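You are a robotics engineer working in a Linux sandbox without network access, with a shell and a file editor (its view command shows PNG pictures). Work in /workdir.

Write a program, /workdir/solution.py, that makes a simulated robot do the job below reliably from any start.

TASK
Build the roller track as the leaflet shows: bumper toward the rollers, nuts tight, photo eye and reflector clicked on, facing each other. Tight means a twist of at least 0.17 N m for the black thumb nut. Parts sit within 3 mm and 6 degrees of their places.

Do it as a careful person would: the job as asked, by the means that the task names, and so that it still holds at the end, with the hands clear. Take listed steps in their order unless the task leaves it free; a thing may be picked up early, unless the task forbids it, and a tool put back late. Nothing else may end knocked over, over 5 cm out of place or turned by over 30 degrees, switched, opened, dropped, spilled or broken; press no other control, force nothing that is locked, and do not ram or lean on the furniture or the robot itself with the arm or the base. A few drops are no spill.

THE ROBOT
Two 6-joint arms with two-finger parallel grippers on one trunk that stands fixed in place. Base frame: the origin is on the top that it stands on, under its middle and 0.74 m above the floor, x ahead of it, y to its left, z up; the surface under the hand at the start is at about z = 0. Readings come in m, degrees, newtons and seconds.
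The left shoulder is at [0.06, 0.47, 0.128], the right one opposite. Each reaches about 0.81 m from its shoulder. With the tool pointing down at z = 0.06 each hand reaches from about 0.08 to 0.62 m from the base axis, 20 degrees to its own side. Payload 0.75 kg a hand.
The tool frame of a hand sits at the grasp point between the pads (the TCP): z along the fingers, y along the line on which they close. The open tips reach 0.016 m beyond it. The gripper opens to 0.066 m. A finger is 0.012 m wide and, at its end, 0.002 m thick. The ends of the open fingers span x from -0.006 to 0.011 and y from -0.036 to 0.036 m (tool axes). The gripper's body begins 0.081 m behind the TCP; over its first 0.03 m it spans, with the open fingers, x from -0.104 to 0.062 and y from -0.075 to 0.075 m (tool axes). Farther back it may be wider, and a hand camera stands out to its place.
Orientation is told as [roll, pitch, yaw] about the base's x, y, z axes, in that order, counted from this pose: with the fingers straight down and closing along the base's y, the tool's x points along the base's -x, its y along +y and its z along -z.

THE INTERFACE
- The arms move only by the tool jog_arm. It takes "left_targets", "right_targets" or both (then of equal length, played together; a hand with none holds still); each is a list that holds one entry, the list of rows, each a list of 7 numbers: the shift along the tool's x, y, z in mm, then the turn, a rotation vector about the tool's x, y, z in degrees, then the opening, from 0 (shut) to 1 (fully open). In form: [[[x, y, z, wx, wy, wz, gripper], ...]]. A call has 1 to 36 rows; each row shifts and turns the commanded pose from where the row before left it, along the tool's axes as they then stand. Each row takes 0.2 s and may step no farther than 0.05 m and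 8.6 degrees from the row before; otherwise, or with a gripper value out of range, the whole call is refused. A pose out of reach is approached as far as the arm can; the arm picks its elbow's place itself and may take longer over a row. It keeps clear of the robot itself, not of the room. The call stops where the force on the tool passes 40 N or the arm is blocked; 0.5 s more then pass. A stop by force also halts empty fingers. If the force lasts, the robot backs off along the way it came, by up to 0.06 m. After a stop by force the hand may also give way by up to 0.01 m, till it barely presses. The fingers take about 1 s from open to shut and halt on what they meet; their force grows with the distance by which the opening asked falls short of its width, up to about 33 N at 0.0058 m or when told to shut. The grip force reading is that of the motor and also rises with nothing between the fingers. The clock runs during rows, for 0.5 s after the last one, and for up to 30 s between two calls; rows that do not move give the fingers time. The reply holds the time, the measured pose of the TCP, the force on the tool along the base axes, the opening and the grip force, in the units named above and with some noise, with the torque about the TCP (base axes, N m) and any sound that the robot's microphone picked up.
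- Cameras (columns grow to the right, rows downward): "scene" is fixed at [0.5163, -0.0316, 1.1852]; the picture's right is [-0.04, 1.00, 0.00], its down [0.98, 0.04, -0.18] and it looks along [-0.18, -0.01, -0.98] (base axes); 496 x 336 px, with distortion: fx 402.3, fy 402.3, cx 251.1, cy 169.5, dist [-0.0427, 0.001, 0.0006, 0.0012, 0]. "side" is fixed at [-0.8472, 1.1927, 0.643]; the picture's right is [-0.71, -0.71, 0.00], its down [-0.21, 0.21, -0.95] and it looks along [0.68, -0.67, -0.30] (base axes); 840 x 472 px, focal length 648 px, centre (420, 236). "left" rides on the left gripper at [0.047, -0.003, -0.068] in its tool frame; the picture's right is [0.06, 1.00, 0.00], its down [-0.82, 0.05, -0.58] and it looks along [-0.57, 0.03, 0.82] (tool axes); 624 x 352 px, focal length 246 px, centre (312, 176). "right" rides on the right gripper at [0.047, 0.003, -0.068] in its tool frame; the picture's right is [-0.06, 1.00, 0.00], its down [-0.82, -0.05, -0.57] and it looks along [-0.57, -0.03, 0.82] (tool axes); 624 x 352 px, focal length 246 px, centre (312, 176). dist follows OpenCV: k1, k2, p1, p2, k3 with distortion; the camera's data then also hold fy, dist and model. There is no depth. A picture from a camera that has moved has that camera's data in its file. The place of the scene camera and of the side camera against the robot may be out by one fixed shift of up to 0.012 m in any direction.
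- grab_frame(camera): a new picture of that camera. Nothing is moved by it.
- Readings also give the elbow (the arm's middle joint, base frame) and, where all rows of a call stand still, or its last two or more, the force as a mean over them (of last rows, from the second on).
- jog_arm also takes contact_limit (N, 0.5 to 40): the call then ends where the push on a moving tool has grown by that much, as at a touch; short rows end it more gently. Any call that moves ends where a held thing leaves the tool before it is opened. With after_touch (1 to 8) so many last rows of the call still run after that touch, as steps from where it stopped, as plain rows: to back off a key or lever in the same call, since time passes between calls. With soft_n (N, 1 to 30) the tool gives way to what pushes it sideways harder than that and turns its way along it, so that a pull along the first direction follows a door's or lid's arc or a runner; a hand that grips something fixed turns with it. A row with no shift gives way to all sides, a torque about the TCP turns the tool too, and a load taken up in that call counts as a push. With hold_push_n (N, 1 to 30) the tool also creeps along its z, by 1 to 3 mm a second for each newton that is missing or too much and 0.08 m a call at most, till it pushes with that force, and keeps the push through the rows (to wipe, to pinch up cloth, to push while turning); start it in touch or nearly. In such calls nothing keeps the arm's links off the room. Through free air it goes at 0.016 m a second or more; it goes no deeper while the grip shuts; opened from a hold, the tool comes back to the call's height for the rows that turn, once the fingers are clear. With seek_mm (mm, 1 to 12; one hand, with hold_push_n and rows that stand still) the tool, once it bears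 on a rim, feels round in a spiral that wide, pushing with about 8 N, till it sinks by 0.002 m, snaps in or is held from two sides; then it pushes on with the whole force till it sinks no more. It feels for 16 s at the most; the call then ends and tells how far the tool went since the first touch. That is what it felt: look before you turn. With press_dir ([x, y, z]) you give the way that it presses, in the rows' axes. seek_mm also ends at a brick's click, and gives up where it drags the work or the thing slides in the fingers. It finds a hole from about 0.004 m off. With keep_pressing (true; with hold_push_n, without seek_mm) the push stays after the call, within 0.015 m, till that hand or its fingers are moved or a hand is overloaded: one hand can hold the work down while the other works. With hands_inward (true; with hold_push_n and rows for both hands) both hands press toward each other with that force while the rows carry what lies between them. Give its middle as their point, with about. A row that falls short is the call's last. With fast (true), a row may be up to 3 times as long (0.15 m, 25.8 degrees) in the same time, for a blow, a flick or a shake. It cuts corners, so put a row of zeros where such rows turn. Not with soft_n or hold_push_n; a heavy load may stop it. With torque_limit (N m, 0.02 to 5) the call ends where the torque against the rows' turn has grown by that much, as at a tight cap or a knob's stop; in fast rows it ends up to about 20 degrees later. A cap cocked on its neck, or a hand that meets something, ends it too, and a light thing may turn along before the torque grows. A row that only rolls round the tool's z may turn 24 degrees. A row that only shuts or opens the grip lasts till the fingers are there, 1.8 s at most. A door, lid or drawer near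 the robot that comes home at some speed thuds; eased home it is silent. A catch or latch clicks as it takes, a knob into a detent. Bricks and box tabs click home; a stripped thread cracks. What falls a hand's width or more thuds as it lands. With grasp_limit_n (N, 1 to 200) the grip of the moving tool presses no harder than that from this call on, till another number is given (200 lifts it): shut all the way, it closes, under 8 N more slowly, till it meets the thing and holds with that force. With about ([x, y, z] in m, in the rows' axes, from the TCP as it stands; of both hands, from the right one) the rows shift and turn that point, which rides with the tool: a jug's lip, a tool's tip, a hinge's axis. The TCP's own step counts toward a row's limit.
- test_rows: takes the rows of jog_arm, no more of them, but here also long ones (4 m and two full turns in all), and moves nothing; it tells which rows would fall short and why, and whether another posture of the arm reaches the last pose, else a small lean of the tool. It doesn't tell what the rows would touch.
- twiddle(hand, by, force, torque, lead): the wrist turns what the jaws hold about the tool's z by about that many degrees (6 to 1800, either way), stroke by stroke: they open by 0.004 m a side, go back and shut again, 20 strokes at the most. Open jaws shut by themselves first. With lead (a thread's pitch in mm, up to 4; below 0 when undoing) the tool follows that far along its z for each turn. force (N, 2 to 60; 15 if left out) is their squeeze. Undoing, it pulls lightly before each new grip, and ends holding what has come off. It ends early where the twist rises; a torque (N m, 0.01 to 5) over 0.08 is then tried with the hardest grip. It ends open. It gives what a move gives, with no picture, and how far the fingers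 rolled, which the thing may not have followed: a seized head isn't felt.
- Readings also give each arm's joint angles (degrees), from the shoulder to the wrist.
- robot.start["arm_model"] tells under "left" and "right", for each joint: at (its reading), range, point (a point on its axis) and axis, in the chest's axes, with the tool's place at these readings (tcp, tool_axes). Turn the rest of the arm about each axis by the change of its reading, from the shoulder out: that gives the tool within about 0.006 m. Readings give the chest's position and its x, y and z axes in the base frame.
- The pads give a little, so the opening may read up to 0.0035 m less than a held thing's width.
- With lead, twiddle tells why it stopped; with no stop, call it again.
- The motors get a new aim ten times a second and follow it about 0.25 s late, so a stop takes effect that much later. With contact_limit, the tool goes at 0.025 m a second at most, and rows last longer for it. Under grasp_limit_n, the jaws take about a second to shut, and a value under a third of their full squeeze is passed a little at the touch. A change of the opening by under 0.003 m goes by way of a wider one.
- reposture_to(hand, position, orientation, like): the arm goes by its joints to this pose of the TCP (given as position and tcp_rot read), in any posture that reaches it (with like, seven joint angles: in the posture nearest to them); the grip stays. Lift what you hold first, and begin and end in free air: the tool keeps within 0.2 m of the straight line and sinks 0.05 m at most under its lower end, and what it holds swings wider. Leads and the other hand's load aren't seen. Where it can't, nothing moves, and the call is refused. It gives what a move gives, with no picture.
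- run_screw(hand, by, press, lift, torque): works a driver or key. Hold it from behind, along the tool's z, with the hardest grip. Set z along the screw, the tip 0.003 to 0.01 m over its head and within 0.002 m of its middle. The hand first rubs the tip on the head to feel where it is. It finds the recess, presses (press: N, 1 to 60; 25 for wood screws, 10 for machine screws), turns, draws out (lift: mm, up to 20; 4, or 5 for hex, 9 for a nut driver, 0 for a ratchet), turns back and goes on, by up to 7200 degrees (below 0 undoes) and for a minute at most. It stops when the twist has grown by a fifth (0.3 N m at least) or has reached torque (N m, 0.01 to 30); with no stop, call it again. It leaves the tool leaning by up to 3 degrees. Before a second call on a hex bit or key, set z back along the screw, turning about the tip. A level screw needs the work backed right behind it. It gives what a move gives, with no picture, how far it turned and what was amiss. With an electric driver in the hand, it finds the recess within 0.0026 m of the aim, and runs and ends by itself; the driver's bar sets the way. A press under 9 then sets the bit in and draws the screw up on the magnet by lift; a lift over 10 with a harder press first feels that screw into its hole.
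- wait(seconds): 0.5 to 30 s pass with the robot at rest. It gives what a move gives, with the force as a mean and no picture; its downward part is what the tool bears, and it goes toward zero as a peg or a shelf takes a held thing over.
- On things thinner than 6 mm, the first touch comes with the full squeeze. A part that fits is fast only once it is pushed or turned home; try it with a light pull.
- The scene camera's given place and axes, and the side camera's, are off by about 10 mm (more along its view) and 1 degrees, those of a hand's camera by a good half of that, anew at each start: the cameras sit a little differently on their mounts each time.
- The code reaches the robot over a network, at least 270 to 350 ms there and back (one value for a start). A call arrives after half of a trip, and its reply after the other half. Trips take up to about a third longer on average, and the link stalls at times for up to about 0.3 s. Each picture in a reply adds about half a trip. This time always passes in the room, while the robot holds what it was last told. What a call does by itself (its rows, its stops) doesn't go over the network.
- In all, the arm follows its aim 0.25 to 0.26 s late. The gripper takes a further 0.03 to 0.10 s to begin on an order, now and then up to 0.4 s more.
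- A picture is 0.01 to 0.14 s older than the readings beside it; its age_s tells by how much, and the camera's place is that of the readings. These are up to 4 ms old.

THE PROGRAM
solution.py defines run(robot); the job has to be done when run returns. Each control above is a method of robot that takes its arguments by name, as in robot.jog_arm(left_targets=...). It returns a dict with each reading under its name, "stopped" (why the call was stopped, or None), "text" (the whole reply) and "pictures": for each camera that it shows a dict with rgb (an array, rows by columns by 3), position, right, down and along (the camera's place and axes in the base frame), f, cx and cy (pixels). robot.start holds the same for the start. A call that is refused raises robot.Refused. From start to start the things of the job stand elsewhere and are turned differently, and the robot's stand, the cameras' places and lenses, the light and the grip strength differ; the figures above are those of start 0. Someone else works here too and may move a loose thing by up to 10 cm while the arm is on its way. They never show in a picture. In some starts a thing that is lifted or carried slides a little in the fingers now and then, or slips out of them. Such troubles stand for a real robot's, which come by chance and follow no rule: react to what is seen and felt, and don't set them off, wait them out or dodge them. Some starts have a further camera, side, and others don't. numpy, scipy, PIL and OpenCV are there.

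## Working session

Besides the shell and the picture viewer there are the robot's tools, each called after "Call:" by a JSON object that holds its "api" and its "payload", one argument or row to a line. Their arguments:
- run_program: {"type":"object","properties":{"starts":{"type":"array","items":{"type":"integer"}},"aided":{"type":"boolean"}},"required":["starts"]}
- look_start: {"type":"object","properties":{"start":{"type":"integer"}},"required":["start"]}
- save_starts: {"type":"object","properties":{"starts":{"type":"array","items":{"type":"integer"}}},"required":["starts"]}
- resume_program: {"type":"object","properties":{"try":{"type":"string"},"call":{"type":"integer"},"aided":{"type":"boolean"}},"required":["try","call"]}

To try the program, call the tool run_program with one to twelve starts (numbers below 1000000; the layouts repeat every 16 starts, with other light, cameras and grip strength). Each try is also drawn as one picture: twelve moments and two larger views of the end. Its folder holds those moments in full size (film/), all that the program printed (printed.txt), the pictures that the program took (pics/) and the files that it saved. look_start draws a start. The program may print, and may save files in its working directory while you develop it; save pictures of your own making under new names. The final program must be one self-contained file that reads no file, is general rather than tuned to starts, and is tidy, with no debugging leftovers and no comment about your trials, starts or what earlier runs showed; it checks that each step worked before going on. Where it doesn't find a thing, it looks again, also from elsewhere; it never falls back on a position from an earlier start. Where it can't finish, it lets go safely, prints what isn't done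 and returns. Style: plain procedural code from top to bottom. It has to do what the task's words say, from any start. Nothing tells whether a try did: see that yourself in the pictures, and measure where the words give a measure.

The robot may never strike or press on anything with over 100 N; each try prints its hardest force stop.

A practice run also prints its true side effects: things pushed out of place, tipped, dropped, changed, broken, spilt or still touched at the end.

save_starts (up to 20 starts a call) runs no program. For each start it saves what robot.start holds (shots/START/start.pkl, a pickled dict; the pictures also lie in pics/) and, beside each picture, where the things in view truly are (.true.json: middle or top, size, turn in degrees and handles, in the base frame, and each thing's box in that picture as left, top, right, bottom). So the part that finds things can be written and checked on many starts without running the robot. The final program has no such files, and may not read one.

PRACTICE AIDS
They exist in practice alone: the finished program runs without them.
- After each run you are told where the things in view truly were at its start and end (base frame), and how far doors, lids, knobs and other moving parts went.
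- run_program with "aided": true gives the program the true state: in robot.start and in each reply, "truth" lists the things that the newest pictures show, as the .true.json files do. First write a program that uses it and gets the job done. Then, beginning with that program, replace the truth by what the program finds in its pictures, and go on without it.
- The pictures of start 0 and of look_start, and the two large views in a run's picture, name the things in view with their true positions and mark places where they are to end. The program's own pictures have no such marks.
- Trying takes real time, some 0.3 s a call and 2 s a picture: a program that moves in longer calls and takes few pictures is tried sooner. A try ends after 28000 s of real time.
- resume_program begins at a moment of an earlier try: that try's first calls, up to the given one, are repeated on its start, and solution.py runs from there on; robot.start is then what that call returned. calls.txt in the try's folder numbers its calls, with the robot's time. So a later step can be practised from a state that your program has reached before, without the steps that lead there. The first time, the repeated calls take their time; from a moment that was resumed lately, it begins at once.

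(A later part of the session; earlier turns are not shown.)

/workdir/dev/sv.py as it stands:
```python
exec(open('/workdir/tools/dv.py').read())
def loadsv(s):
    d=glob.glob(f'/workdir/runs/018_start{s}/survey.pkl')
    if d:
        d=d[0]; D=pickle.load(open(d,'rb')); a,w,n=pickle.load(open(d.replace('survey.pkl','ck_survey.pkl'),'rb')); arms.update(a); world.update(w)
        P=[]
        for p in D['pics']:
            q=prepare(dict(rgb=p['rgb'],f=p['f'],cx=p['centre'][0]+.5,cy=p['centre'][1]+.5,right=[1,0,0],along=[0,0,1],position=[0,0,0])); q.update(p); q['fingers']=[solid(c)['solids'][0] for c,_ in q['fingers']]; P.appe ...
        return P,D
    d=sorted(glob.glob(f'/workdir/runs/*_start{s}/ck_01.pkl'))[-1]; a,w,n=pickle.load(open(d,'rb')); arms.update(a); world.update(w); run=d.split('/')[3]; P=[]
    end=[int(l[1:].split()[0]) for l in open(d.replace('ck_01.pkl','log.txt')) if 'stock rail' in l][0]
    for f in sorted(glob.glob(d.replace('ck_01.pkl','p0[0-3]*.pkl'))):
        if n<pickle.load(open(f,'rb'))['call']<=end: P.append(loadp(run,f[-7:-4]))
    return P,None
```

```bash
cd /workdir && cat src/h_work.py
```

```text
# ---------------------------------------------------------------- taking, handing over and putting down

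def set_grip(hand, opening, **options):
    return play(hand, [arms[hand]['aim']], opening, **options)


def let_go(hand, opening):
    """Opens the fingers and draws them back."""
    set_grip(hand, opening)
    follow(hand, [tool(hand) @ pose(-25 * Z), within_reach(hand, shifted(tool(hand) @ pose(-35 * Z), 15 * Z))], mm=15)


def close_on(way):
    """From a little short of a grip, moves in and closes the fingers. Tells whether they hold the thing's width."""
    hand, thing = way['hand'], way['thing']
    grip = where(thing) @ way['grip']
    follow(hand, [grip @ pose(-35 * Z), grip @ pose(-19 * Z)], way['opening'], 15)
    hold_at(hand, grip @ pose(-19 * Z), min(1.5, (way['opening'] - way['width']) / 6), 2.5, 4, 16 * Z)
    follow(hand, [grip], mm=8, free=False)
    if carry(tool(hand), 16 * Z)[2] > carry(grip, 16 * Z)[2] + 1.5:
        follow(hand, [shifted(grip, -1 * Z)], free=False)
    log('at grip', unstep(inv(grip) @ tool(hand)))
    set_grip(hand, 0, grasp_limit_n=200)
    log('closed', arms[hand]['opening'], way['width'])
    if not -4 < arms[hand]['opening'] - way['width'] < 2.5:
        let_go(hand, way['opening'])
        return False
    hand_over(thing, hand)
    thing.update(pose=shifted(thing['pose'], -(thing['pose'] @ way['grip'])[1, 3] * Y), width=way['width'], k=way['k'], match=0.7)
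    return True


def look_again(hand, thing):
    """A second look, from elsewhere, at a thing that did not show where it should be."""
    pic = look_at(hand, middle(thing), 190, 40)
    if not (pic and observe(thing, pic, 5, 4)):
        world['misses'].append((thing['kind'], middle(thing)))
        lose(thing, 'is not where it was')


def take(way):
    """Picks a thing up as planned, after a close look at it and its neighbours."""
    hand, thing = way['hand'], way['thing']
    park(other(hand))
    views = [within_reach(hand, where(thing) @ way['grip'] @ pose((x, 0, z))) for x, z in ((25, -55), (0, -55), (25, -35), (0, -35), (-20, -45))]
    view = max(views, key=lambda T: min(10, clearance(T, gripper(0, 56), obstacles())))
    travel(hand, view, 56)
    pic = look(hand)
    if not observe(thing, pic, 4, 2):
        look_again(hand, thing)
        travel(hand, view, 56)
        pic = look(hand)
        observe(thing, pic, 1.5, 1)
    for near in world['things']:
        if near is not thing and near['on'] == 'table' and norm(carry(where(near), KINDS[near['kind']]['cloud']) - view[:3, 3]).min() < 75:
            observe(near, pic, 3, 1.5)
    way = hold(thing, hand, way['k'], obstacles(thing))
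    log('hold', way['cost'], way['opening'])
    if not np.isfinite(way['cost']):
        raise Setback(f"there is no room to grip the {thing['kind']}")
    thing['home'] = where(thing)
    if not close_on(way):
        raise Setback(f"the fingers missed the {thing['kind']}")
    follow(hand, [shifted(tool(hand), 15 * Z), within_reach(hand, shifted(tool(hand), 55 * Z))], mm=15)
    observe_held(thing, look(hand))


def pass_across(way):
    """Gives the held thing to the other hand."""
    giver, thing, then = way['hand'], way['thing'], way['then']
    taker = other(giver)
    park(taker)
    travel(giver, way['meeting'] @ inv(thing['pose']))
    observe_held(thing, look(giver))
    travel(taker, where(thing) @ then['grip'] @ pose(-100 * Z), 56)
    follow(taker, [where(thing) @ then['grip'] @ pose(-45 * Z)], mm=25)
    pose_held = thing['pose']
    passed = observe(thing, look(taker), 4, 2) and close_on(then)
    if passed:
        let_go(giver, way['width'] + 20)
    empty = giver if passed else taker
    follow(empty, [tool(empty) @ pose(-50 * Z)])
    park(empty)
    if not passed:
        thing['pose'] = pose_held
        raise Setback(f"the other hand did not get the {thing['kind']}")
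    observe_held(thing, look(taker))


def set_down(thing, spot):
    hand = thing['on']
    _, end, opening = plan_place(hand, thing, inv(thing['pose']), thing['width'], spot, obstacles())
    if end is None:
        raise Setback(f"the {thing['kind']} cannot be put down")
    travel(hand, shifted(end, 25 * Z) @ inv(thing['pose']))
    observe_held(thing, look(hand))
    follow(hand, [shifted(end, height * Z) @ inv(thing['pose']) for height in (15, -3)], mm=5, free=False)
    thing.update(on='table', pose=end)
    let_go(hand, opening)


def fetch(name, place):
    """Gets a part into a grip that suits its place. One that lies on the bed comes first."""
    for _ in range(4):
        things = list(filter(None, map(held, HANDS)))
        if not things and (world['lost'] is not None or not loose_parts(name)):
            search_table(name)
        things = things or [t for t in loose_parts(name) if over_bed(middle(t))] or loose_parts(name)
        if not things:
            raise Setback(f'no {name} was found')
        if name in CLICKING and 'inspected' not in things[0]:
            inspect(things[0])
        way = plan(things, world['bed'] @ place)
        thing = way['thing']
        log('PLAN', name, way['hand'], way['cost'], 'then' in way, 'spot' in way, middle(thing), 'lean', angle((where(thing) @ way['grip'])[:3, 2], -Z), 'x', way['grip'][0, 3])
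        if thing['on'] == 'table':
            take(way)
        if 'then' in way:
            pass_across(way)
        if 'spot' not in way:
            return thing
        set_down(thing, way['spot'])
    raise Setback(f'the {name} could not be brought into the right grip')


# ---------------------------------------------------------------- fitting

def above(thing, end, height, aside=(0, 0, 0)):
    """The tool's pose that holds a thing this high over its place on the bed."""
    return world['bed'] @ shifted(end, height * Z + aside) @ inv(thing['pose'])


def gaps(thing, end):
    """How far a thing's two key points are from their places, in the bed's axes."""
    keys = KINDS[thing['kind']]['keys']
    return carry(inv(world['bed']) @ where(thing), keys) - carry(end, keys)


def unsettle_bed(mm):
    world['doubt'][30:, 30:] += np.diag([mm, mm, mm / 3]) ** 2


def sight_both(thing):
    """Matches a held thing and the bed to one picture. Tells whether the bed showed."""
    pic = look(thing['on'])
    observe_held(thing, pic)
    return sight_bed(pic) > 0.36


def bring_over(thing, end):
    """Carries a thing to above its place, by way of a pose from which the bed is in plain view."""
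    hand, its = thing['on'], KINDS[thing['kind']]
    height = max(its['entry'] + 30, 80 - carry(end, its['cloud'])[:, 2].min())
    aside = unit(carry(inv(world['bed']), SHOULDER[hand]) - end[:3, 3]) * [30, 30, 0]
    park(other(hand))
    travel(hand, above(thing, end, height, aside))
    if not sight_both(thing):
        unsettle_bed(5)
        if not sight_both(thing):
            find_bed(other(hand))
            raise Setback('the bed is not where it was')
    follow(hand, [above(thing, end, height), above(thing, end, its['entry'] + 7)], mm=20)


def thread_in(thing, end):
    """Lowers a thing until it has started into its place, with a small spiral if it comes to rest on a rim."""
    hand, its = thing['on'], KINDS[thing['kind']]
    entry = its['entry']
    spiral = [0.2 * t * np.array([np.cos(t), np.sin(t), 0]) for t in np.linspace(0, 6 * np.pi, 30)]
    for _ in range(3):
        sight_both(thing)
        ok = hold_at(hand, above(thing, end, entry + 4), 0.6, 2, 5, carry(thing['pose'], its['keys']))
        log('hover', ok, gaps(thing, end).ravel())
        for asides in ([], spiral):
            follow(hand, [above(thing, end, entry - 7, aside) for aside in asides + [0 * Z]], mm=4, free=False)
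            sight_both(thing)
            log('wiggled' if asides else 'down', gaps(thing, end).ravel())
            if gaps(thing, end)[:, 2].max() < entry - 3:
                return
        unsettle_bed(1)
        follow(hand, [shifted(tool(hand), 10 * Z)], mm=5, free=False)
    raise Setback(f"the {thing['kind']} does not go in")


def clicked():
    return world['heard'].rfind('snap') > world['heard'].rfind('pop')


def push_home(thing, end):
    """Lowers a thing onto its seat. The photo eye and the reflector are pushed on until they are heard to snap."""
    world['heard'] = ''
    for push in dict(nut=[-3]).get(thing['kind'], range(2, 15, 2) if thing['kind'] in CLICKING else [2]):
        follow(thing['on'], [above(thing, end, -push)], mm=5, free=False)
        log('seated', push, gaps(thing, end).ravel(), arms[thing['on']]['force'])
        if clicked():
            break


def sits(thing, place):
    """Whether a thing is at its place, or, if it is a nut, on its stud."""
    T = inv(world['bed']) @ where(thing)
    end = min(place @ KINDS[thing['kind']]['twins'], key=lambda end: norm(unstep(inv(end) @ T)[3:]))
    off, turn = gaps(thing, end), unstep(inv(end) @ T)[3:]
    log('result', off.ravel(), turn)
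    if thing['kind'] == 'nut':
        return norm(off[0, :2]) < 2.5 and off[0, 2] < 9 and norm(turn[:2]) < 10
    return np.abs(off).max() < 2.5 and ('roller' in thing['kind'] or norm(turn) < 5)


def put(thing, place):
    """Fits a held thing, lets go of it and checks that it sits."""
    hand = thing['on']
    cost, end, opening = plan_place(hand, thing, inv(thing['pose']), thing['width'], world['bed'] @ place, obstacles())
    if end is None:
        set_down(thing, plan_away(thing))
        raise Setback(f"the {thing['kind']} has turned in the fingers")
    end = inv(world['bed']) @ end
    log('place', cost, opening, 'lean', angle(above(thing, end, 0)[:3, 2], -Z))
    bring_over(thing, end)
    thread_in(thing, end)
    push_home(thing, end)
    thing.update(on='table', pose=world['bed'] @ shifted(end, 5 * (thing['kind'] == 'nut') * Z))
    let_go(hand, opening)
    pic = look(hand)
    unsettle_bed(0.5)
    hand_over(thing, 'bed')
    sight_bed(pic)
    hand_over(thing, 'table')
    if not observe(thing, pic, 1.5, 1) or not sits(thing, place):
        look_again(hand, thing)
        if not sits(thing, place):
            raise Setback(f"the {thing['kind']} does not sit in its place")
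    if thing['kind'] in CLICKING and not clicked():
        raise Setback(f"the {thing['kind']} has not clicked on")
    thing.update(on='bed', pose=shifted(end, gaps(thing, end)[0, 2] * (thing['kind'] == 'nut') * Z))


# ---------------------------------------------------------------- tightening

def over_nut(hand, nut, roll, aside=0.0):
    """The pose with the fingertips at a nut's rim and the wrist at this roll. The tool leans only if it must, to reach."""
    T = pose(where(nut)[:3, 3] + 19.5 * Z, 180 * Y)
    short = within_reach(hand, T)[:3, 3] - T[:3, 3]
    T = turned(T, np.degrees(np.cross(Z, short) / 212), carry(T, 12 * Z))
    return T @ spin(Z, roll - joints_for(hand, T)[5]) @ pose(-aside * X)


def plan_strokes(nut):
    """The hand that turns a nut best, and the wrist's rolls between which it stays clear of what stands near."""
    ways, rolls = [], np.arange(-150, 151, 10)
    for hand in HANDS:
        poses = [over_nut(hand, nut, roll) for roll in rolls]
        marks = ''.join(' o'[int(clearance(T, gripper(0, 66), world['fixtures']) > 12)] for T in poses)
        arc = max(marks.split(' '), key=len)
        cost = angle(poses[15][:3, 2], -Z) + min(strain(hand, poses[15]), 9) + 30 / (len(arc) + 0.1)
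        ways.append((cost, hand, rolls[marks.index(arc)], rolls[marks.index(arc) + len(arc) - 1]))
    return min(ways)[1:]


def roll_wrist(hand, by, **options):
    count = int(abs(by) / 22) + 1
    return play(hand, [arms[hand]['aim'] @ spin(Z, by * (k + 1) / count) for k in range(count)], **options)


def nut_gap(hand, nut, place):
    """Looks how high a nut stands over its seat."""
    pic = look(hand)
    unsettle_bed(0.3)
    sight_bed(pic)
    seen = observe(nut, pic, 1.2, 1)
    log('NUT', seen, gaps(nut, place)[0])
    gap = gaps(nut, place)[0, 2]
    nut['pose'] = shifted(place, max(gap, 0) * Z)
    if not seen:
        raise Setback('a nut is not to be seen on its stud')
    return gap


def tighten(nut, place):
    """Runs a nut down in long, light strokes, and then turns it with a hard grip until the twist has risen."""
    hand, first, last = plan_strokes(nut)
    log('STROKES', hand, first, last)
    park(other(hand))
    travel(hand, within_reach(hand, shifted(over_nut(hand, nut, first), 30 * Z)), 40)
    gap = nut_gap(hand, nut, place)
    for _ in range(3000 // max(last - first, 40)):
        if gap < 0.8:
            break
        hold_at(hand, over_nut(hand, nut, first), 0.7, 1.5, 5, 12 * Z)
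        set_grip(hand, 0, grasp_limit_n=12)
        reply = roll_wrist(hand, last - first, torque_limit=0.12)
        log('ROLLED', reply[hand + '_moment'][2], arms[hand]['opening'], gaps(dict(nut, on=hand, pose=pose(19.5 * Z)), place)[0])
        set_grip(hand, 36)
        roll_wrist(hand, first - joints_for(hand, tool(hand))[5])
        gap = nut_gap(hand, nut, place)
        if reply['stopped']:
            break
    rolls, twists = np.linspace(*np.clip((first + last) / 2 + np.array([-60, 60]), first, last), 13), []
    for _ in range(14):
        follow(hand, [over_nut(hand, nut, roll, 2) for roll in np.linspace(joints_for(hand, tool(hand))[5], rolls[0], 5)[1:]])
        hold_at(hand, over_nut(hand, nut, rolls[0], 2), 0.7, 1.5, 5, 12 * Z)
        set_grip(hand, 0, grasp_limit_n=200)
        reply = follow(hand, [over_nut(hand, nut, roll, 2) for roll in rolls[1:]], free=False, torque_limit=0.3)
        twists.append(reply[hand + '_moment'][2])
        log('HARD', twists[-1], bool(reply['stopped']), arms[hand]['opening'], arms[hand]['force'], gaps(dict(nut, on=hand, pose=pose((2, 0, 19.5))), place)[0])
        set_grip(hand, 36)
        gap = nut_gap(hand, nut, place)
        if gap < 1 and sum(twist > 0.2 for twist in twists) >= 2:
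            break
    else:
        raise Setback('a nut does not come tight')
    reply = note(world['robot'].twiddle(hand=hand, by=90, force=15, torque=0.3, lead=1))
    lose_aim(hand)
    log('TWIDDLE', reply['stopped'], gaps(dict(nut, on=hand, pose=pose((2, 0, 19.5))), place)[0])
    let_go(hand, 40)
    nut_gap(hand, nut, place)


# ---------------------------------------------------------------- the job

def draw_back():
    """After a setback: opens empty fingers a little, and lifts the hands out of the work."""
    unsettle_bed(1.5)
    for hand in sorted(HANDS, key=lambda hand: held(hand) is not None):
        if not held(hand):
            set_grip(hand, max(arms[hand]['opening'] + 6, 66 * arms[hand]['grip']))
        if tool(hand)[2, 3] < 120:
            follow(hand, [shifted(tool(hand), 20 * Z), within_reach(hand, shifted(tool(hand), (130 - tool(hand)[2, 3]) * Z))], mm=12)


def persist(what, action, *arguments):
    """Does a step, and takes it up again after a setback. Tells whether it got done."""
    for attempt in range(8):
        try:
            if attempt:
                draw_back()
            action(*arguments)
            return True
        except (Setback, world['robot'].Refused) as why:
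            print(f'{what}: {why}')
    return False


def install(name, place):
    put(fetch(name, place), place)


def make_tight(place):
    tighten(min((t for t in world['things'] if t['kind'] == 'nut'), key=lambda nut: norm(gaps(nut, place)[0])), place)


def plan_away(thing):
    """A free spot at which a held thing can be put down."""
    points, spots = obstacles(), [thing['home']] + sorted(free_spots(thing), key=lambda spot: -spot[2, 2])
    return next((spot for spot in spots if plan_place(thing['on'], thing, inv(thing['pose']), thing['width'], spot, points, 9)[1] is not None), spots[0])


def stand_clear():
    for thing in list(filter(None, map(held, HANDS))):
        set_down(thing, plan_away(thing))
    for hand in HANDS:
        park(hand)


def run(robot):
    begin(robot)
    steps = [('find the bed', calibrate)]
    undone = [] if persist(*steps.pop()) else ['everything, as the bed was not found']
    for group in places() if not undone else ():
        hand = 'right' if 'roller' in group[0][0] else 'left'
        group.sort(key=lambda part: -norm((world['bed'] @ part[1])[:3, 3] - SHOULDER[hand]))
        steps += [(f'fit the {name}', install, name, place) for name, place in group]
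        steps += [('tighten the nut', make_tight, place) for name, place in group if name == 'nut']
    while steps and persist(*steps[0]):
        steps.pop(0)
    undone += [what for what, *_ in steps]
    persist('take the hands away', stand_clear)
    print('Not done: ' + '; '.join(undone) if undone else 'The roller track is built.')
```

```bash
cd /workdir; echo ------; cat dev/hook.py; echo ------; cat dev/full.py; echo -----; cat tools/mk.py tools/sub.py tools/smoke.py
```

```text
------
import pickle,time,sys,traceback,os
np.set_printoptions(precision=2,suppress=True,linewidth=200)
_LOG=open('log.txt','w',buffering=1)
_S=dict(n=0,pics=0,t=0,cur=None)
_print=print
def log(*a): _print(f"[{_S['n']} {_S['t']:.0f}s]",*a,file=_LOG)
def down(x,y,z,yaw=0,pitch=0): return pose((x,y,z),(0,0,yaw))@pose(turn=(0,180+pitch,0))
def truth(name):
    return [t for t in world['truth'] if name in t['name']]
class _R:
    def __init__(s,r): s.r=r; s.start=r.start; s.Refused=r.Refused
    def __getattr__(s,k):
        f=getattr(s.r,k)
        def g(**a):
            if _S['t']>_S.get('limit',1e9): raise Exception('dev time limit')
            r=f(**a); _S['n']+=1; _S['t']=r.get('time',_S['t'])
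            if 'truth' in r: world['truth']=r['truth']['things'] if isinstance(r['truth'],dict) else r['truth']
            if k=='grab_frame':
                _flush(); _S['pics']+=1; p=r['pictures'][a['camera']]; _S['raw']=p
            elif k!='test_rows':
                h=a.get('hand') or ('left' if 'left_targets' in a else 'right')
                extra=[l for l in r['text'].split('\n') if not l.startswith(('left_','right_','time','chest')) and 'joints allow' not in l]
                if extra or _S.get('verbose'): log('  >',k,{x:v for x,v in a.items() if 'targets' not in x},'F',r[h+'_ft_force'],'M',r[h+'_moment'],'open',r[h+'_opening'],r[h+'_gripper_force'],' / '.join(extra))
            return r
        return g
def _flush():
    c=_S['cur']
    if c: pickle.dump(c,open(f"p{c['no']:03d}.pkl",'wb'))
    _S['cur']=None
_look0=look
def look(hand):
    pic=_look0(hand); _S['cur']=dict(no=_S['pics'],call=_S['n'],raw=_S['raw'],hand=hand,pose=pic['pose'],mount=arms[hand]['mount'],opening=arms[hand]['opening'],fits=[]); return pic
_hunt0=hunt
def hunt(pic,shape,T,spread,others=(),**k):
    t=time.process_time(); f=_hunt0(pic,shape,T,spread,others,**k)
    name=([n for n,v in globals().items() if v is shape]+['BED'])[0]
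    if _S['cur']: _S['cur']['fits'].append(dict(name=name,prior=inv(pic['pose'])@T,view=inv(pic['pose'])@f['pose'],spread=spread,match=f['match'],others=[(carry(inv(pic['pose']),c),p@pic['pose']) for c,p in others] if name=='ROLLER' else ()))
    log(f"  p{_S['pics']} {name} m{f['match']:.2f} n{f['count']}",unstep(inv(T)@f['pose']),'sd',np.sqrt(np.diag(np.linalg.inv(f['told']+1e-4*np.eye(6)))).round(1),f"{time.process_time()-t:.1f}s"); return f
def checkpoint(name):
    pickle.dump((arms,{k:v for k,v in world.items() if k!='robot'},_S['n']),open(f'ck_{name}.pkl','wb')); log('CHECKPOINT',name)
def restore(robot,f):
    a,w,n=pickle.load(open('/workdir/runs/'+f,'rb')); arms.update(a); world.update(w,robot=robot); _S['n']=n
def dev(f):
    def run(robot):
        t=robot.start.get('truth')
        if t: world['truth']=t['things'] if isinstance(t,dict) else t
        try: f(_R(robot))
        except Exception: log(traceback.format_exc()); _print(traceback.format_exc()[-150:])
        _flush()
    return run
def view(hand,target,d,yaw,lean):
    T=down(0,0,0,yaw,35-lean); T[:3,3]=np.array(target)-T[:3,:3]@(MOUNT[hand][:3,3]+MOUNT[hand][:3,2]*d); return T
def tpose(t,dz=0): return pose(np.array(t['centre'])*1000+[0,0,dz],(0,0,t['yaw']))
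def wspread(T,mm,deg):
    R=T[:3,:3].T; S=np.zeros((6,6)); S[:3,:3]=R*mm; S[3:,3:]=R*deg; return S

_play0=play
_MV=open('moves.txt','w')
def play(hand,aims,grip=None,**o):
    a=arms[hand]; before=joints(hand,a['read']); a0=joints(hand,a['aim']); sag=a['sag'].copy(); who=sys._getframe(1).f_code.co_name+'<'+sys._getframe(2).f_code.co_name
    try: return _play0(hand,aims,grip,**o)
    finally: _print(_S['n'],_S['t'],hand,who,len(aims),int(held(hand) is not None),*np.r_[before,a0,joints(hand,aims[-1]),joints(hand,a['read']),sag,a['force']].round(3),file=_MV,flush=True)
_hold0=hold_at
def hold_at(hand,T,mm=0.6,high=2.0,tries=6,point=(0,0,0)):
    e=[]; ok=False
    for k in range(tries+1):
        off=carry(tool(hand),np.reshape(point,(-1,3)))-carry(T,np.reshape(point,(-1,3))); e.append(off[norm(off[:,:2]).argmax()].round(1))
        if norm(off[:,:2]).max()<mm and np.abs(off[:,2]).max()<high: ok=True; break
        if k<tries: follow(hand,[T])
    log('  hold_at',ok,*e); return ok
------
_S['limit']=2300
def print(*a): log('PRINT',*a)
_persist=persist
def persist(what,*a):
    log('=====',what,f'cpu {time.process_time():.0f}'); r=_persist(what,*a); _S['step']=_S.get('step',0)+1; checkpoint(f"{_S['step']:02d}"); return r
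run=dev(run)
-----
# mk.py experiment.py : solution.py = src/* + dev/hook.py + experiment
import glob,sys
s=''.join(open(f).read() for f in sorted(glob.glob('/workdir/src/*.py')))
if len(sys.argv)>1: s+='\n\n'+open('/workdir/dev/hook.py').read()+'\n\n'+''.join(open(f).read() for f in sys.argv[1:])
compile(s,'solution.py','exec'); open('/workdir/solution.py','w').write(s)
def sub(f,a,b,n=1):
    f='/workdir/'+f; s=open(f).read(); assert s.count(a)>=1,(f,a); open(f,'w').write(s.replace(a,b,n))
# runs solution.py for a few calls on a stub robot, to catch slips in the wrappers
import os,pickle,runpy,numpy as np
os.environ['OPENBLAS_NUM_THREADS']='1'
os.makedirs('/tmp/smoke_start0',exist_ok=True); os.chdir('/tmp/smoke_start0')
st=pickle.load(open('/workdir/shots/0/start.pkl','rb')); st.pop('truth',None)
class R:
    start=st; n=0
    class Refused(Exception): pass
    def jog_arm(s,**a):
        s.n+=1
        if s.n>6: raise SystemExit('smoke ok')
        return dict(st,stopped=None,text='')
    def grab_frame(s,camera): return dict(pictures=st['pictures'],text='',time=1)
runpy.run_path('/workdir/solution.py')['run'](R())
```

```bash
cd /workdir && cat dev/mock.py; echo ------; cat dev/det.py; echo -----; cat dev/close.py; echo ----; cat tools/dv.py; cat tools/show.py; ls runs | tail -20; df -h . | tail -1
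```

```text
# kinematic dry run of the whole job on a detected layout: python dev/mock.py START..
exec(open('/workdir/dev/sv.py').read())
class M:
    class Refused(Exception): pass
    t=0
    def reply(s,stop=None):
        r=dict(stopped=stop,text='heard: snap')
        for h in HANDS:
            T=s.T[h]; r[h+'_position']=T[:3,3]/1000; r[h+'_tcp_rot']=Rotation.from_matrix(T[:3,:3]*[-1,1,-1]).as_euler('xyz',degrees=True); r[h+'_opening']=s.o[h]/1000; r[h+'_ft_force']=[0,0,0]; r[h+'_moment']=[0,0,.3]
        return r
    def jog_arm(s,**a):
        h='left' if 'left_targets' in a else 'right'; rows=a[h+'_targets'][0]; s.t+=len(rows)*.2+.9
        for r in rows:
            assert norm(np.array(r[:3]))<=50 and (norm(np.array(r[3:6]))<=8.6 or norm(np.array(r[3:5]))<.01 and abs(r[5])<=24),r
            s.T[h]=s.T[h]@step(np.array(r[:6])); s.o[h]=r[6]*66 if r[6]>0 else s.w[h]
            j=joints(h,s.T[h])
            if j[2]<5 or abs(j[5])>172 or abs(j[3])>110 or j[4]>128: s.bad.append(f"{h[0]}{j.round()}")
            if len(s.hit)<1 and s.T[h][2,3]>60:
                c=clearance(s.T[h],gripper(0,66),world['fixtures'],-99)
                if c<3: s.hit.append(f"{c:.0f}@{s.T[h][:3,3].round()}")
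        return s.reply()
    def twiddle(s,**a): return s.reply('x')
_c=close_on; _p=persist
def close_on(way): world['robot'].w[way['hand']]=way['width']; return _c(way)
def look(h): return dict(hand=h)
def observe(*a): return True
def observe_held(*a): return True
def sight_bed(p): return 1
def calibrate(): pass
def begin(r): pass
def nut_gap(h,n,p): n['pose']=shifted(p,max(0,gaps(n,p)[0,2]-.77)*Z); return gaps(n,p)[0,2]
def log(*a):
    if a[0]=='PLAN': O.append(f"{a[1][:3]}:{a[2][0]}{a[3]:.1f}{'H'*a[4]}{'R'*a[5]}/{a[8]:.0f}")
    if a[0]=='place': O[-1]+=f"/{a[4]:.0f}"
    if a[0]=='STROKES': O.append(f"{a[1][0]}{a[2]}..{a[3]}")
def persist(*a):
    R.bad=[]; R.hit=[]; r=_p(*a)
    if R.bad or R.hit: O.append(f"<{len(R.bad)} {R.bad[:1]} {R.hit}>")
    return r
for s in sys.argv[1:]:
    P,D=loadsv(s); world.update(things=pickle.load(open(f'/tmp/things{s}.pkl','rb')),heard='',lost=None,misses=[],surveys=0,errors=np.zeros(33)); world['fixtures']=fixtures()
    world['bare']=cv2.erode((suits('table',plan_view(P))>.5).astype(np.uint8),np.ones((7,7)))>0
    R=M(); R.T={h:arms[h]['read'] for h in HANDS}; R.o=dict(left=66,right=66); R.w={}; world['robot']=R; O=[]
    for h in HANDS: lose_aim(h)
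    t=time.process_time(); run(R); print(s,f"cpu {time.process_time()-t:.0f} sim {R.t:.0f}",' '.join(O),flush=True)
------
exec(open('/workdir/dev/sv.py').read())
def log(*a): O.append(a[1][:3]+' '+' '.join(a[2:][-3:]).replace('0.','.'))
for s in sys.argv[1:]:
    P,D=loadsv(s); t=time.process_time(); world.update(things=[],misses=[],bare=False); O=[]; take_stock(P)
    odd=[(t['kind'],t['pose'][2,:3].round(1).tolist()) for t in world['things'] if 'roller' not in t['kind'] and t['pose'][2,2]<.97]
    print(s,int(s)%16,len(P),f'{time.process_time()-t:.0f}s',[n for n in KINDS if missing(n)],odd,'\n    ',', '.join(O),flush=True)
    pickle.dump(world['things'],open(f'/tmp/things{s}.pkl','wb'))
-----
exec(open('/workdir/tools/dv.py').read())
import re
NM={'ROLLER':'roller','STRIP':'strip','RAIL':'rail','STOP':'end stop','NUT':'nut'}
_m=match
def match(*a):
    f=_m(*a); L.append(f); return f
for d in sorted(glob.glob('/workdir/runs/021*')):
    lines=open(d+'/log.txt').read().split('\n'); ck='01'
    for i,l in enumerate(lines):
        if 'CHECKPOINT' in l: ck=l.split()[-1]
        if 'PLAN' in l and 'lean' in l:
            m=re.search(r'  p(\d+) (\w+) m([\d.]+)',lines[i+1])
            if not m: continue
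            r=pickle.load(open(f'{d}/p{int(m.group(1)):03d}.pkl','rb'))
            if r['opening']<50: continue
            a,w,n=pickle.load(open(f'{d}/ck_{ck}.pkl','rb')); arms.update(a); world.update(w)
            p=prepare(r['raw']); p['pose']=r['pose']; p['fingers']=moved(fingers(r['opening']),inv(r['mount']))['solids']
            kind=l.split('PLAN ')[1].split(' left')[0].split(' right')[0]; T=r['pose']@r['fits'][0]['prior']
            th=dict(kind=kind,on='table',pose=T); world['things']=[t for t in world['things'] if t['on'] not in HANDS and norm(middle(t)-middle(th))>12]+[th]
            L=[]; t0=time.process_time(); rest=at_rest(kind,T); seen=observe_lying(th,p); its=KINDS[kind]
            dd=unstep(inv(T)@th['pose']); d2=unstep(inv(L[0]['pose'])@th['pose'])
            print(d[-2:],m.group(1),kind[:6],seen,'free %.2f'%L[0]['match'],'alt %.2f'%max([f['match'] for f in L[1:-1]]+[0]),'rest %.2f'%L[-1]['match'] if rest is not None else 'norest',dd[:3].round(1),'vs free',d2[[0,1,2,4]].round(1),'low %.1f'%carry(L[0]['pose'],its['cloud'])[:,2].min(),'%.1fs'%(time.process_time()-t0))
----
import os; os.environ['OPENBLAS_NUM_THREADS']='1'
import glob,pickle,sys,time,json
import numpy as np, cv2
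np.set_printoptions(precision=2,suppress=True,linewidth=170)
for _f in sorted(glob.glob('/workdir/src/*.py')): exec(compile(open(_f).read(),_f,'exec'))
def draw(pic,items,s=2,gamma=0.7,others=()):
    im=cv2.resize((255*(pic['rgb']/255.)**gamma).astype(np.uint8),None,fx=s,fy=s,interpolation=cv2.INTER_CUBIC)
    for it in items:
        shape,T=it[:2]; col=it[2] if len(it)>2 else (255,0,0)
        f=outline(pic,shape,T,others)
        if len(f)==0: continue
        for p in project(pic,carry(inv(pic['pose'])@T,f[:,:3])):
            cv2.circle(im,tuple(int(v) for v in ((p+.5)*s-.5)*16),int(8*max(1,s/2)),col,-1,cv2.LINE_AA,4)
    return im
def label(im,t): cv2.putText(im,str(t),(4,14),0,0.5,(255,255,0),1); return im
def sheet(f,ims,c):
    h=max(i.shape[0] for i in ims); w=max(i.shape[1] for i in ims)
    W=np.zeros((h*((len(ims)+c-1)//c),w*c,3),np.uint8)
    for k,i in enumerate(ims): W[k//c*h:k//c*h+i.shape[0],k%c*w:k%c*w+i.shape[1]]=i
    cv2.imwrite(f,W[:,:,::-1])
MOUNT0={h:frame(np.array([s*.0600,.9982,0]),np.array([-.574,s*.0345,.818]),[47,-s*3,-68]) for h,s in(('left',1),('right',-1))}
def rpy(a): return Rotation.from_euler('xyz',a,degrees=True).as_matrix()@np.diag([-1.,1,-1])
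def stpose(st,h):
    T=np.eye(4); T[:3,:3]=rpy(st[h+'_tcp_rot']); T[:3,3]=np.array(st[h+'_position'])*1000; return T
def load(f):
    L=pickle.load(open(f,'rb')); P=[]; M={}
    for l in L:
        p=prepare(l['pic']); p.update(cam=l['cam'],tag=l['tag'],st=l['st'],truth=l.get('truth')); P.append(p)
        h=l['cam']
        if h in MOUNT0:
            p['opening']=l['st'][h+'_opening']*1000
            if h not in M:
                p['pose']=MOUNT0[h]
                b=max((track(p,finger_edges(p['opening']),pose((0,0,z)),np.diag([4,3,3,.4,.4,.4])) for z in(-10,-5,0,5,10)),key=lambda f:f['match'])
                M[h]=inv(b['pose'])@MOUNT0[h]; print(h,'mount',unstep(b['pose']),b['match'])
            p['mount']=M[h]; p['tool']=p['read']@inv(MOUNT0[h]); p['pose']=p['tool']@M[h]
            p['fingers']=moved(fingers(p['opening']),inv(M[h]))['solids']
    return P
def wspread(T,centre,mm,deg):
    "spread in shape frame for world-axis shifts and turns about centre"
    R=T[:3,:3].T; c=carry(inv(T),centre); S=np.zeros((6,6)); S[:3,:3]=R*mm; S[3:,3:]=R*deg; S[:3,3:]=np.radians(np.cross(c,S[3:,3:].T)).T; return S
def shapefit(make,P0,pics,Ts,fixed=(),iters=4,reach=(3,2,2,1.5,1.5,1.5),others=None,sig=3):
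    "joint fit of shape parameters and per-picture poses"
    p=dict(P0); K=[k for k in p if k not in fixed]; Ts=list(Ts)
    for it in range(iters):
        S=make(p); dS=[make(dict(p,**{k:p[k]+.002})) for k in K]
        H=np.zeros((len(K)+6*len(pics),)*2); g=np.zeros(len(H)); ms=[]
        for j,pic in enumerate(pics):
            f=outline(pic,S,Ts[j],others[j] if others else (),gap=1.5); px,n,mv=linearise(pic,Ts[j],f); way,cl=nearest_edges(pic,px,n,reach[it]); Jp=np.einsum('ni,nij->nj',n,mv)
            eye=carry(inv(Ts[j]),pic['pose'][:3,3])
            def allpts(S):
                o=[np.vstack(S['edges'])[:,:6]]
                for a,b,r in S['tubes']:
                    ax=unit(b-a); out=eye-a-ax*((eye-a)@ax); near=min(.9,r/norm(out))
                    for s in(-1,1):
                        rim=r*(near*unit(out)+s*np.sqrt(1-near**2)*np.cross(ax,unit(out))); o.append(edge(a+rim,b+rim,Z,Z)['edges'][0][:,:6])
                return np.vstack(o)
            A=allpts(S); from scipy.spatial import cKDTree; idx=cKDTree(A).query(f)[1]
            J=np.zeros((len(f),len(H))); J[:,len(K)+6*j:][:,:6]=Jp
            for k,s in enumerate(dS):
                B=allpts(s)
                if len(B)==len(A): J[:,k]=((B-A)[idx,:3]*Jp[:,:3]).sum(1)/.002
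            w=cl/(1+(way/(.4*reach[it]))**2)**2; H+=(J.T*w)@J; g+=(J.T*w)@way; ms.append(np.mean(cl*np.exp(-(way/.8)**2)))
        H[range(len(K)),range(len(K))]+=1/sig**2; H+=np.eye(len(H))*1e-3
        d=np.linalg.solve(H,g)
        for k,v in zip(K,d): p[k]+=v
        Ts=[T@step(v) for T,v in zip(Ts,d[len(K):].reshape(-1,6))]
    sd=np.sqrt(np.diag(np.linalg.inv(H)))
    print(' '.join(f'{k}={p[k]:.2f}({s:.2f})' for k,s in zip(K,sd)),np.array(ms))
    return p,Ts
def loadp(run,no):
    d=glob.glob('/workdir/runs/'+run+'*')[0]; r=pickle.load(open(f'{d}/p{int(no):03d}.pkl','rb')); p=prepare(r['raw']); p['no']=no; p['rec']=r
    if 'mount' in r: p.update(pose=r['pose'],hand=r['hand'],fingers=moved(fingers(r['opening']),inv(r['mount']))['solids'])
    return p
def ray(p,u,v): return p['pose'][:3,:3]@np.r_[(np.array([u,v])-p['centre'])/p['f'],1]
def ground(p,u,v,z=0): r=ray(p,u,v); o=p['pose'][:3,3]; return o+r*(z-o[2])/r[2]
def tri(*obs):
    A=np.zeros((3,3)); b=np.zeros(3)
    for p,u,v in obs: r=unit(ray(p,u,v)); M=np.eye(3)-np.outer(r,r); A+=M; b+=M@p['pose'][:3,3]
    return np.linalg.solve(A,b)
def log(*a): pass
# show.py rundir scale cols nos... -> v/a.png  (red: fit, green: prior with -p; -n no overlay)
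exec(open('/workdir/tools/dv.py').read())
A=[a for a in sys.argv[1:] if not a.startswith('-')]; d=glob.glob('/workdir/runs/'+A[0]+'*')[0]; s=float(A[1]); c=int(A[2]); ims=[]
for no in A[3:]:
    no,*crop=no.split(':')
    r=pickle.load(open(f'{d}/p{int(no):03d}.pkl','rb')); p=prepare(r['raw']); p['pose']=np.eye(4)
    if 'mount' in r: p['fingers']=moved(fingers(r['opening']),inv(r['mount']))['solids']
    it=[(globals()[f['name']],f['view'],(255,0,0) if f['match']>.36 else (255,0,255)) for f in r['fits']]
    if '-p' in sys.argv: it=[(globals()[f['name']],f['prior'],(0,255,0)) for f in r['fits']]+it
    if '-n' in sys.argv: it=[]
    z=float(crop[2]) if crop else s; im=draw(p,it,z)
    if crop:
        w,h=int(624*s),int(352*s); u=int(np.clip(float(crop[0])*z-w/2,0,im.shape[1]-w)); v=int(np.clip(float(crop[1])*z-h/2,0,im.shape[0]-h)); im=im[v:v+h,u:u+w].copy()
    ims.append(label(im,f"{no} c{r['call']} "+' '.join(f"{f['name'][:3]}{f['match']:.2f}" for f in r['fits'][:6])))
sheet('/workdir/v/a.png',ims,c)
018_start39
018_start41
019_start48
019_start49
019_start50
019_start51
019_start52
019_start53
020_start48
020_start49
020_start50
020_start51
020_start52
020_start53
021_start54
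021_start56
021_start58
021_start59
021_start62
021_start66
/dev/vda        252G  4.0G   78G   5% /
```

View /workdir/start0/pics/000_scene.png

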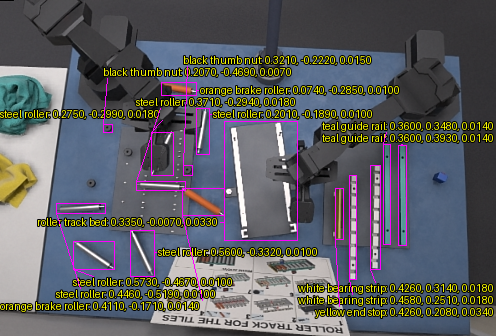

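```bash
cd /workdir && cat dev/sv.py; python dev/rolfit.py 2>&1 | tail -8; ls v | head -50
```

```text
exec(open('/workdir/tools/dv.py').read())
def loadsv(s):
    d=glob.glob(f'/workdir/runs/018_start{s}/survey.pkl')
    if d:
        d=d[0]; D=pickle.load(open(d,'rb')); a,w,n=pickle.load(open(d.replace('survey.pkl','ck_survey.pkl'),'rb')); arms.update(a); world.update(w)
        P=[]
        for p in D['pics']:
            q=prepare(dict(rgb=p['rgb'],f=p['f'],cx=p['centre'][0]+.5,cy=p['centre'][1]+.5,right=[1,0,0],along=[0,0,1],position=[0,0,0])); q.update(p); q['fingers']=[solid(c)['solids'][0] for c,_ in q['fingers']]; P.append(q)
        return P,D
    d=sorted(glob.glob(f'/workdir/runs/*_start{s}/ck_01.pkl'))[-1]; a,w,n=pickle.load(open(d,'rb')); arms.update(a); world.update(w); run=d.split('/')[3]; P=[]
    end=[int(l[1:].split()[0]) for l in open(d.replace('ck_01.pkl','log.txt')) if 'stock rail' in l][0]
    for f in sorted(glob.glob(d.replace('ck_01.pkl','p0[0-3]*.pkl'))):
        if n<pickle.load(open(f,'rb'))['call']<=end: P.append(loadp(run,f[-7:-4]))
    return P,None
R=9.95(0.05) Rr=9.07(0.14) L=55.47(0.13) Lc=55.50(0.13) Rc=8.69(0.15) r=2.93(0.07) [0.72 0.66 0.61 0.57 0.63 0.71 0.65 0.6  0.52 0.55]
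R=10.04(0.04) Rr=9.10(0.14) L=55.91(0.11) Lc=55.91(0.11) Rc=8.93(0.15) r=2.97(0.07) [0.74 0.69 0.62 0.59 0.65 0.74 0.67 0.6  0.53 0.57]
R=10.05(0.04) Rr=9.08(0.14) L=56.05(0.10) Lc=56.05(0.11) Rc=8.92(0.15) r=2.98(0.07) [0.75 0.7  0.63 0.6  0.66 0.74 0.68 0.61 0.54 0.56]
orange pitch in cam dir [-0.9 -1.2 -0.9 -1.  -0.9 -1.3 -0.9 -0.5  0.2 -0.5] z [17.1 16.8 17.1 17.6 18.2  5.7 16.  17.8 31.1 28.7]
R=9.89(0.03) Rr=9.70(1.00) L=55.60(0.09) Lc=56.07(0.09) Rc=8.17(0.09) r=2.90(0.05) [0.66 0.51 0.64 0.6  0.56 0.55 0.71 0.5  0.58 0.62 0.55 0.54 0.47]
R=9.89(0.03) Rr=9.70(1.00) L=55.79(0.08) Lc=56.26(0.08) Rc=8.18(0.09) r=2.92(0.05) [0.68 0.52 0.64 0.61 0.58 0.55 0.71 0.51 0.59 0.62 0.56 0.54 0.48]
R=9.89(0.03) Rr=9.70(1.00) L=55.79(0.08) Lc=56.26(0.08) Rc=8.18(0.09) r=2.92(0.05) [0.69 0.52 0.64 0.61 0.58 0.56 0.71 0.51 0.59 0.62 0.56 0.54 0.48]
steel pitch in cam dir [-0.2 -0.1 -1.   0.4  0.2  0.4 -0.6  1.   0.4 -0.6 -0.6  0.6  0.7] z [ 9.8 10.2  8.6 18.  18.2 18.1  8.1 18.  16.8  7.4  9.2 11.9 30.7]
a.png
b.png
c.png
g0.png
g1.png
g2.png
g3.png
```

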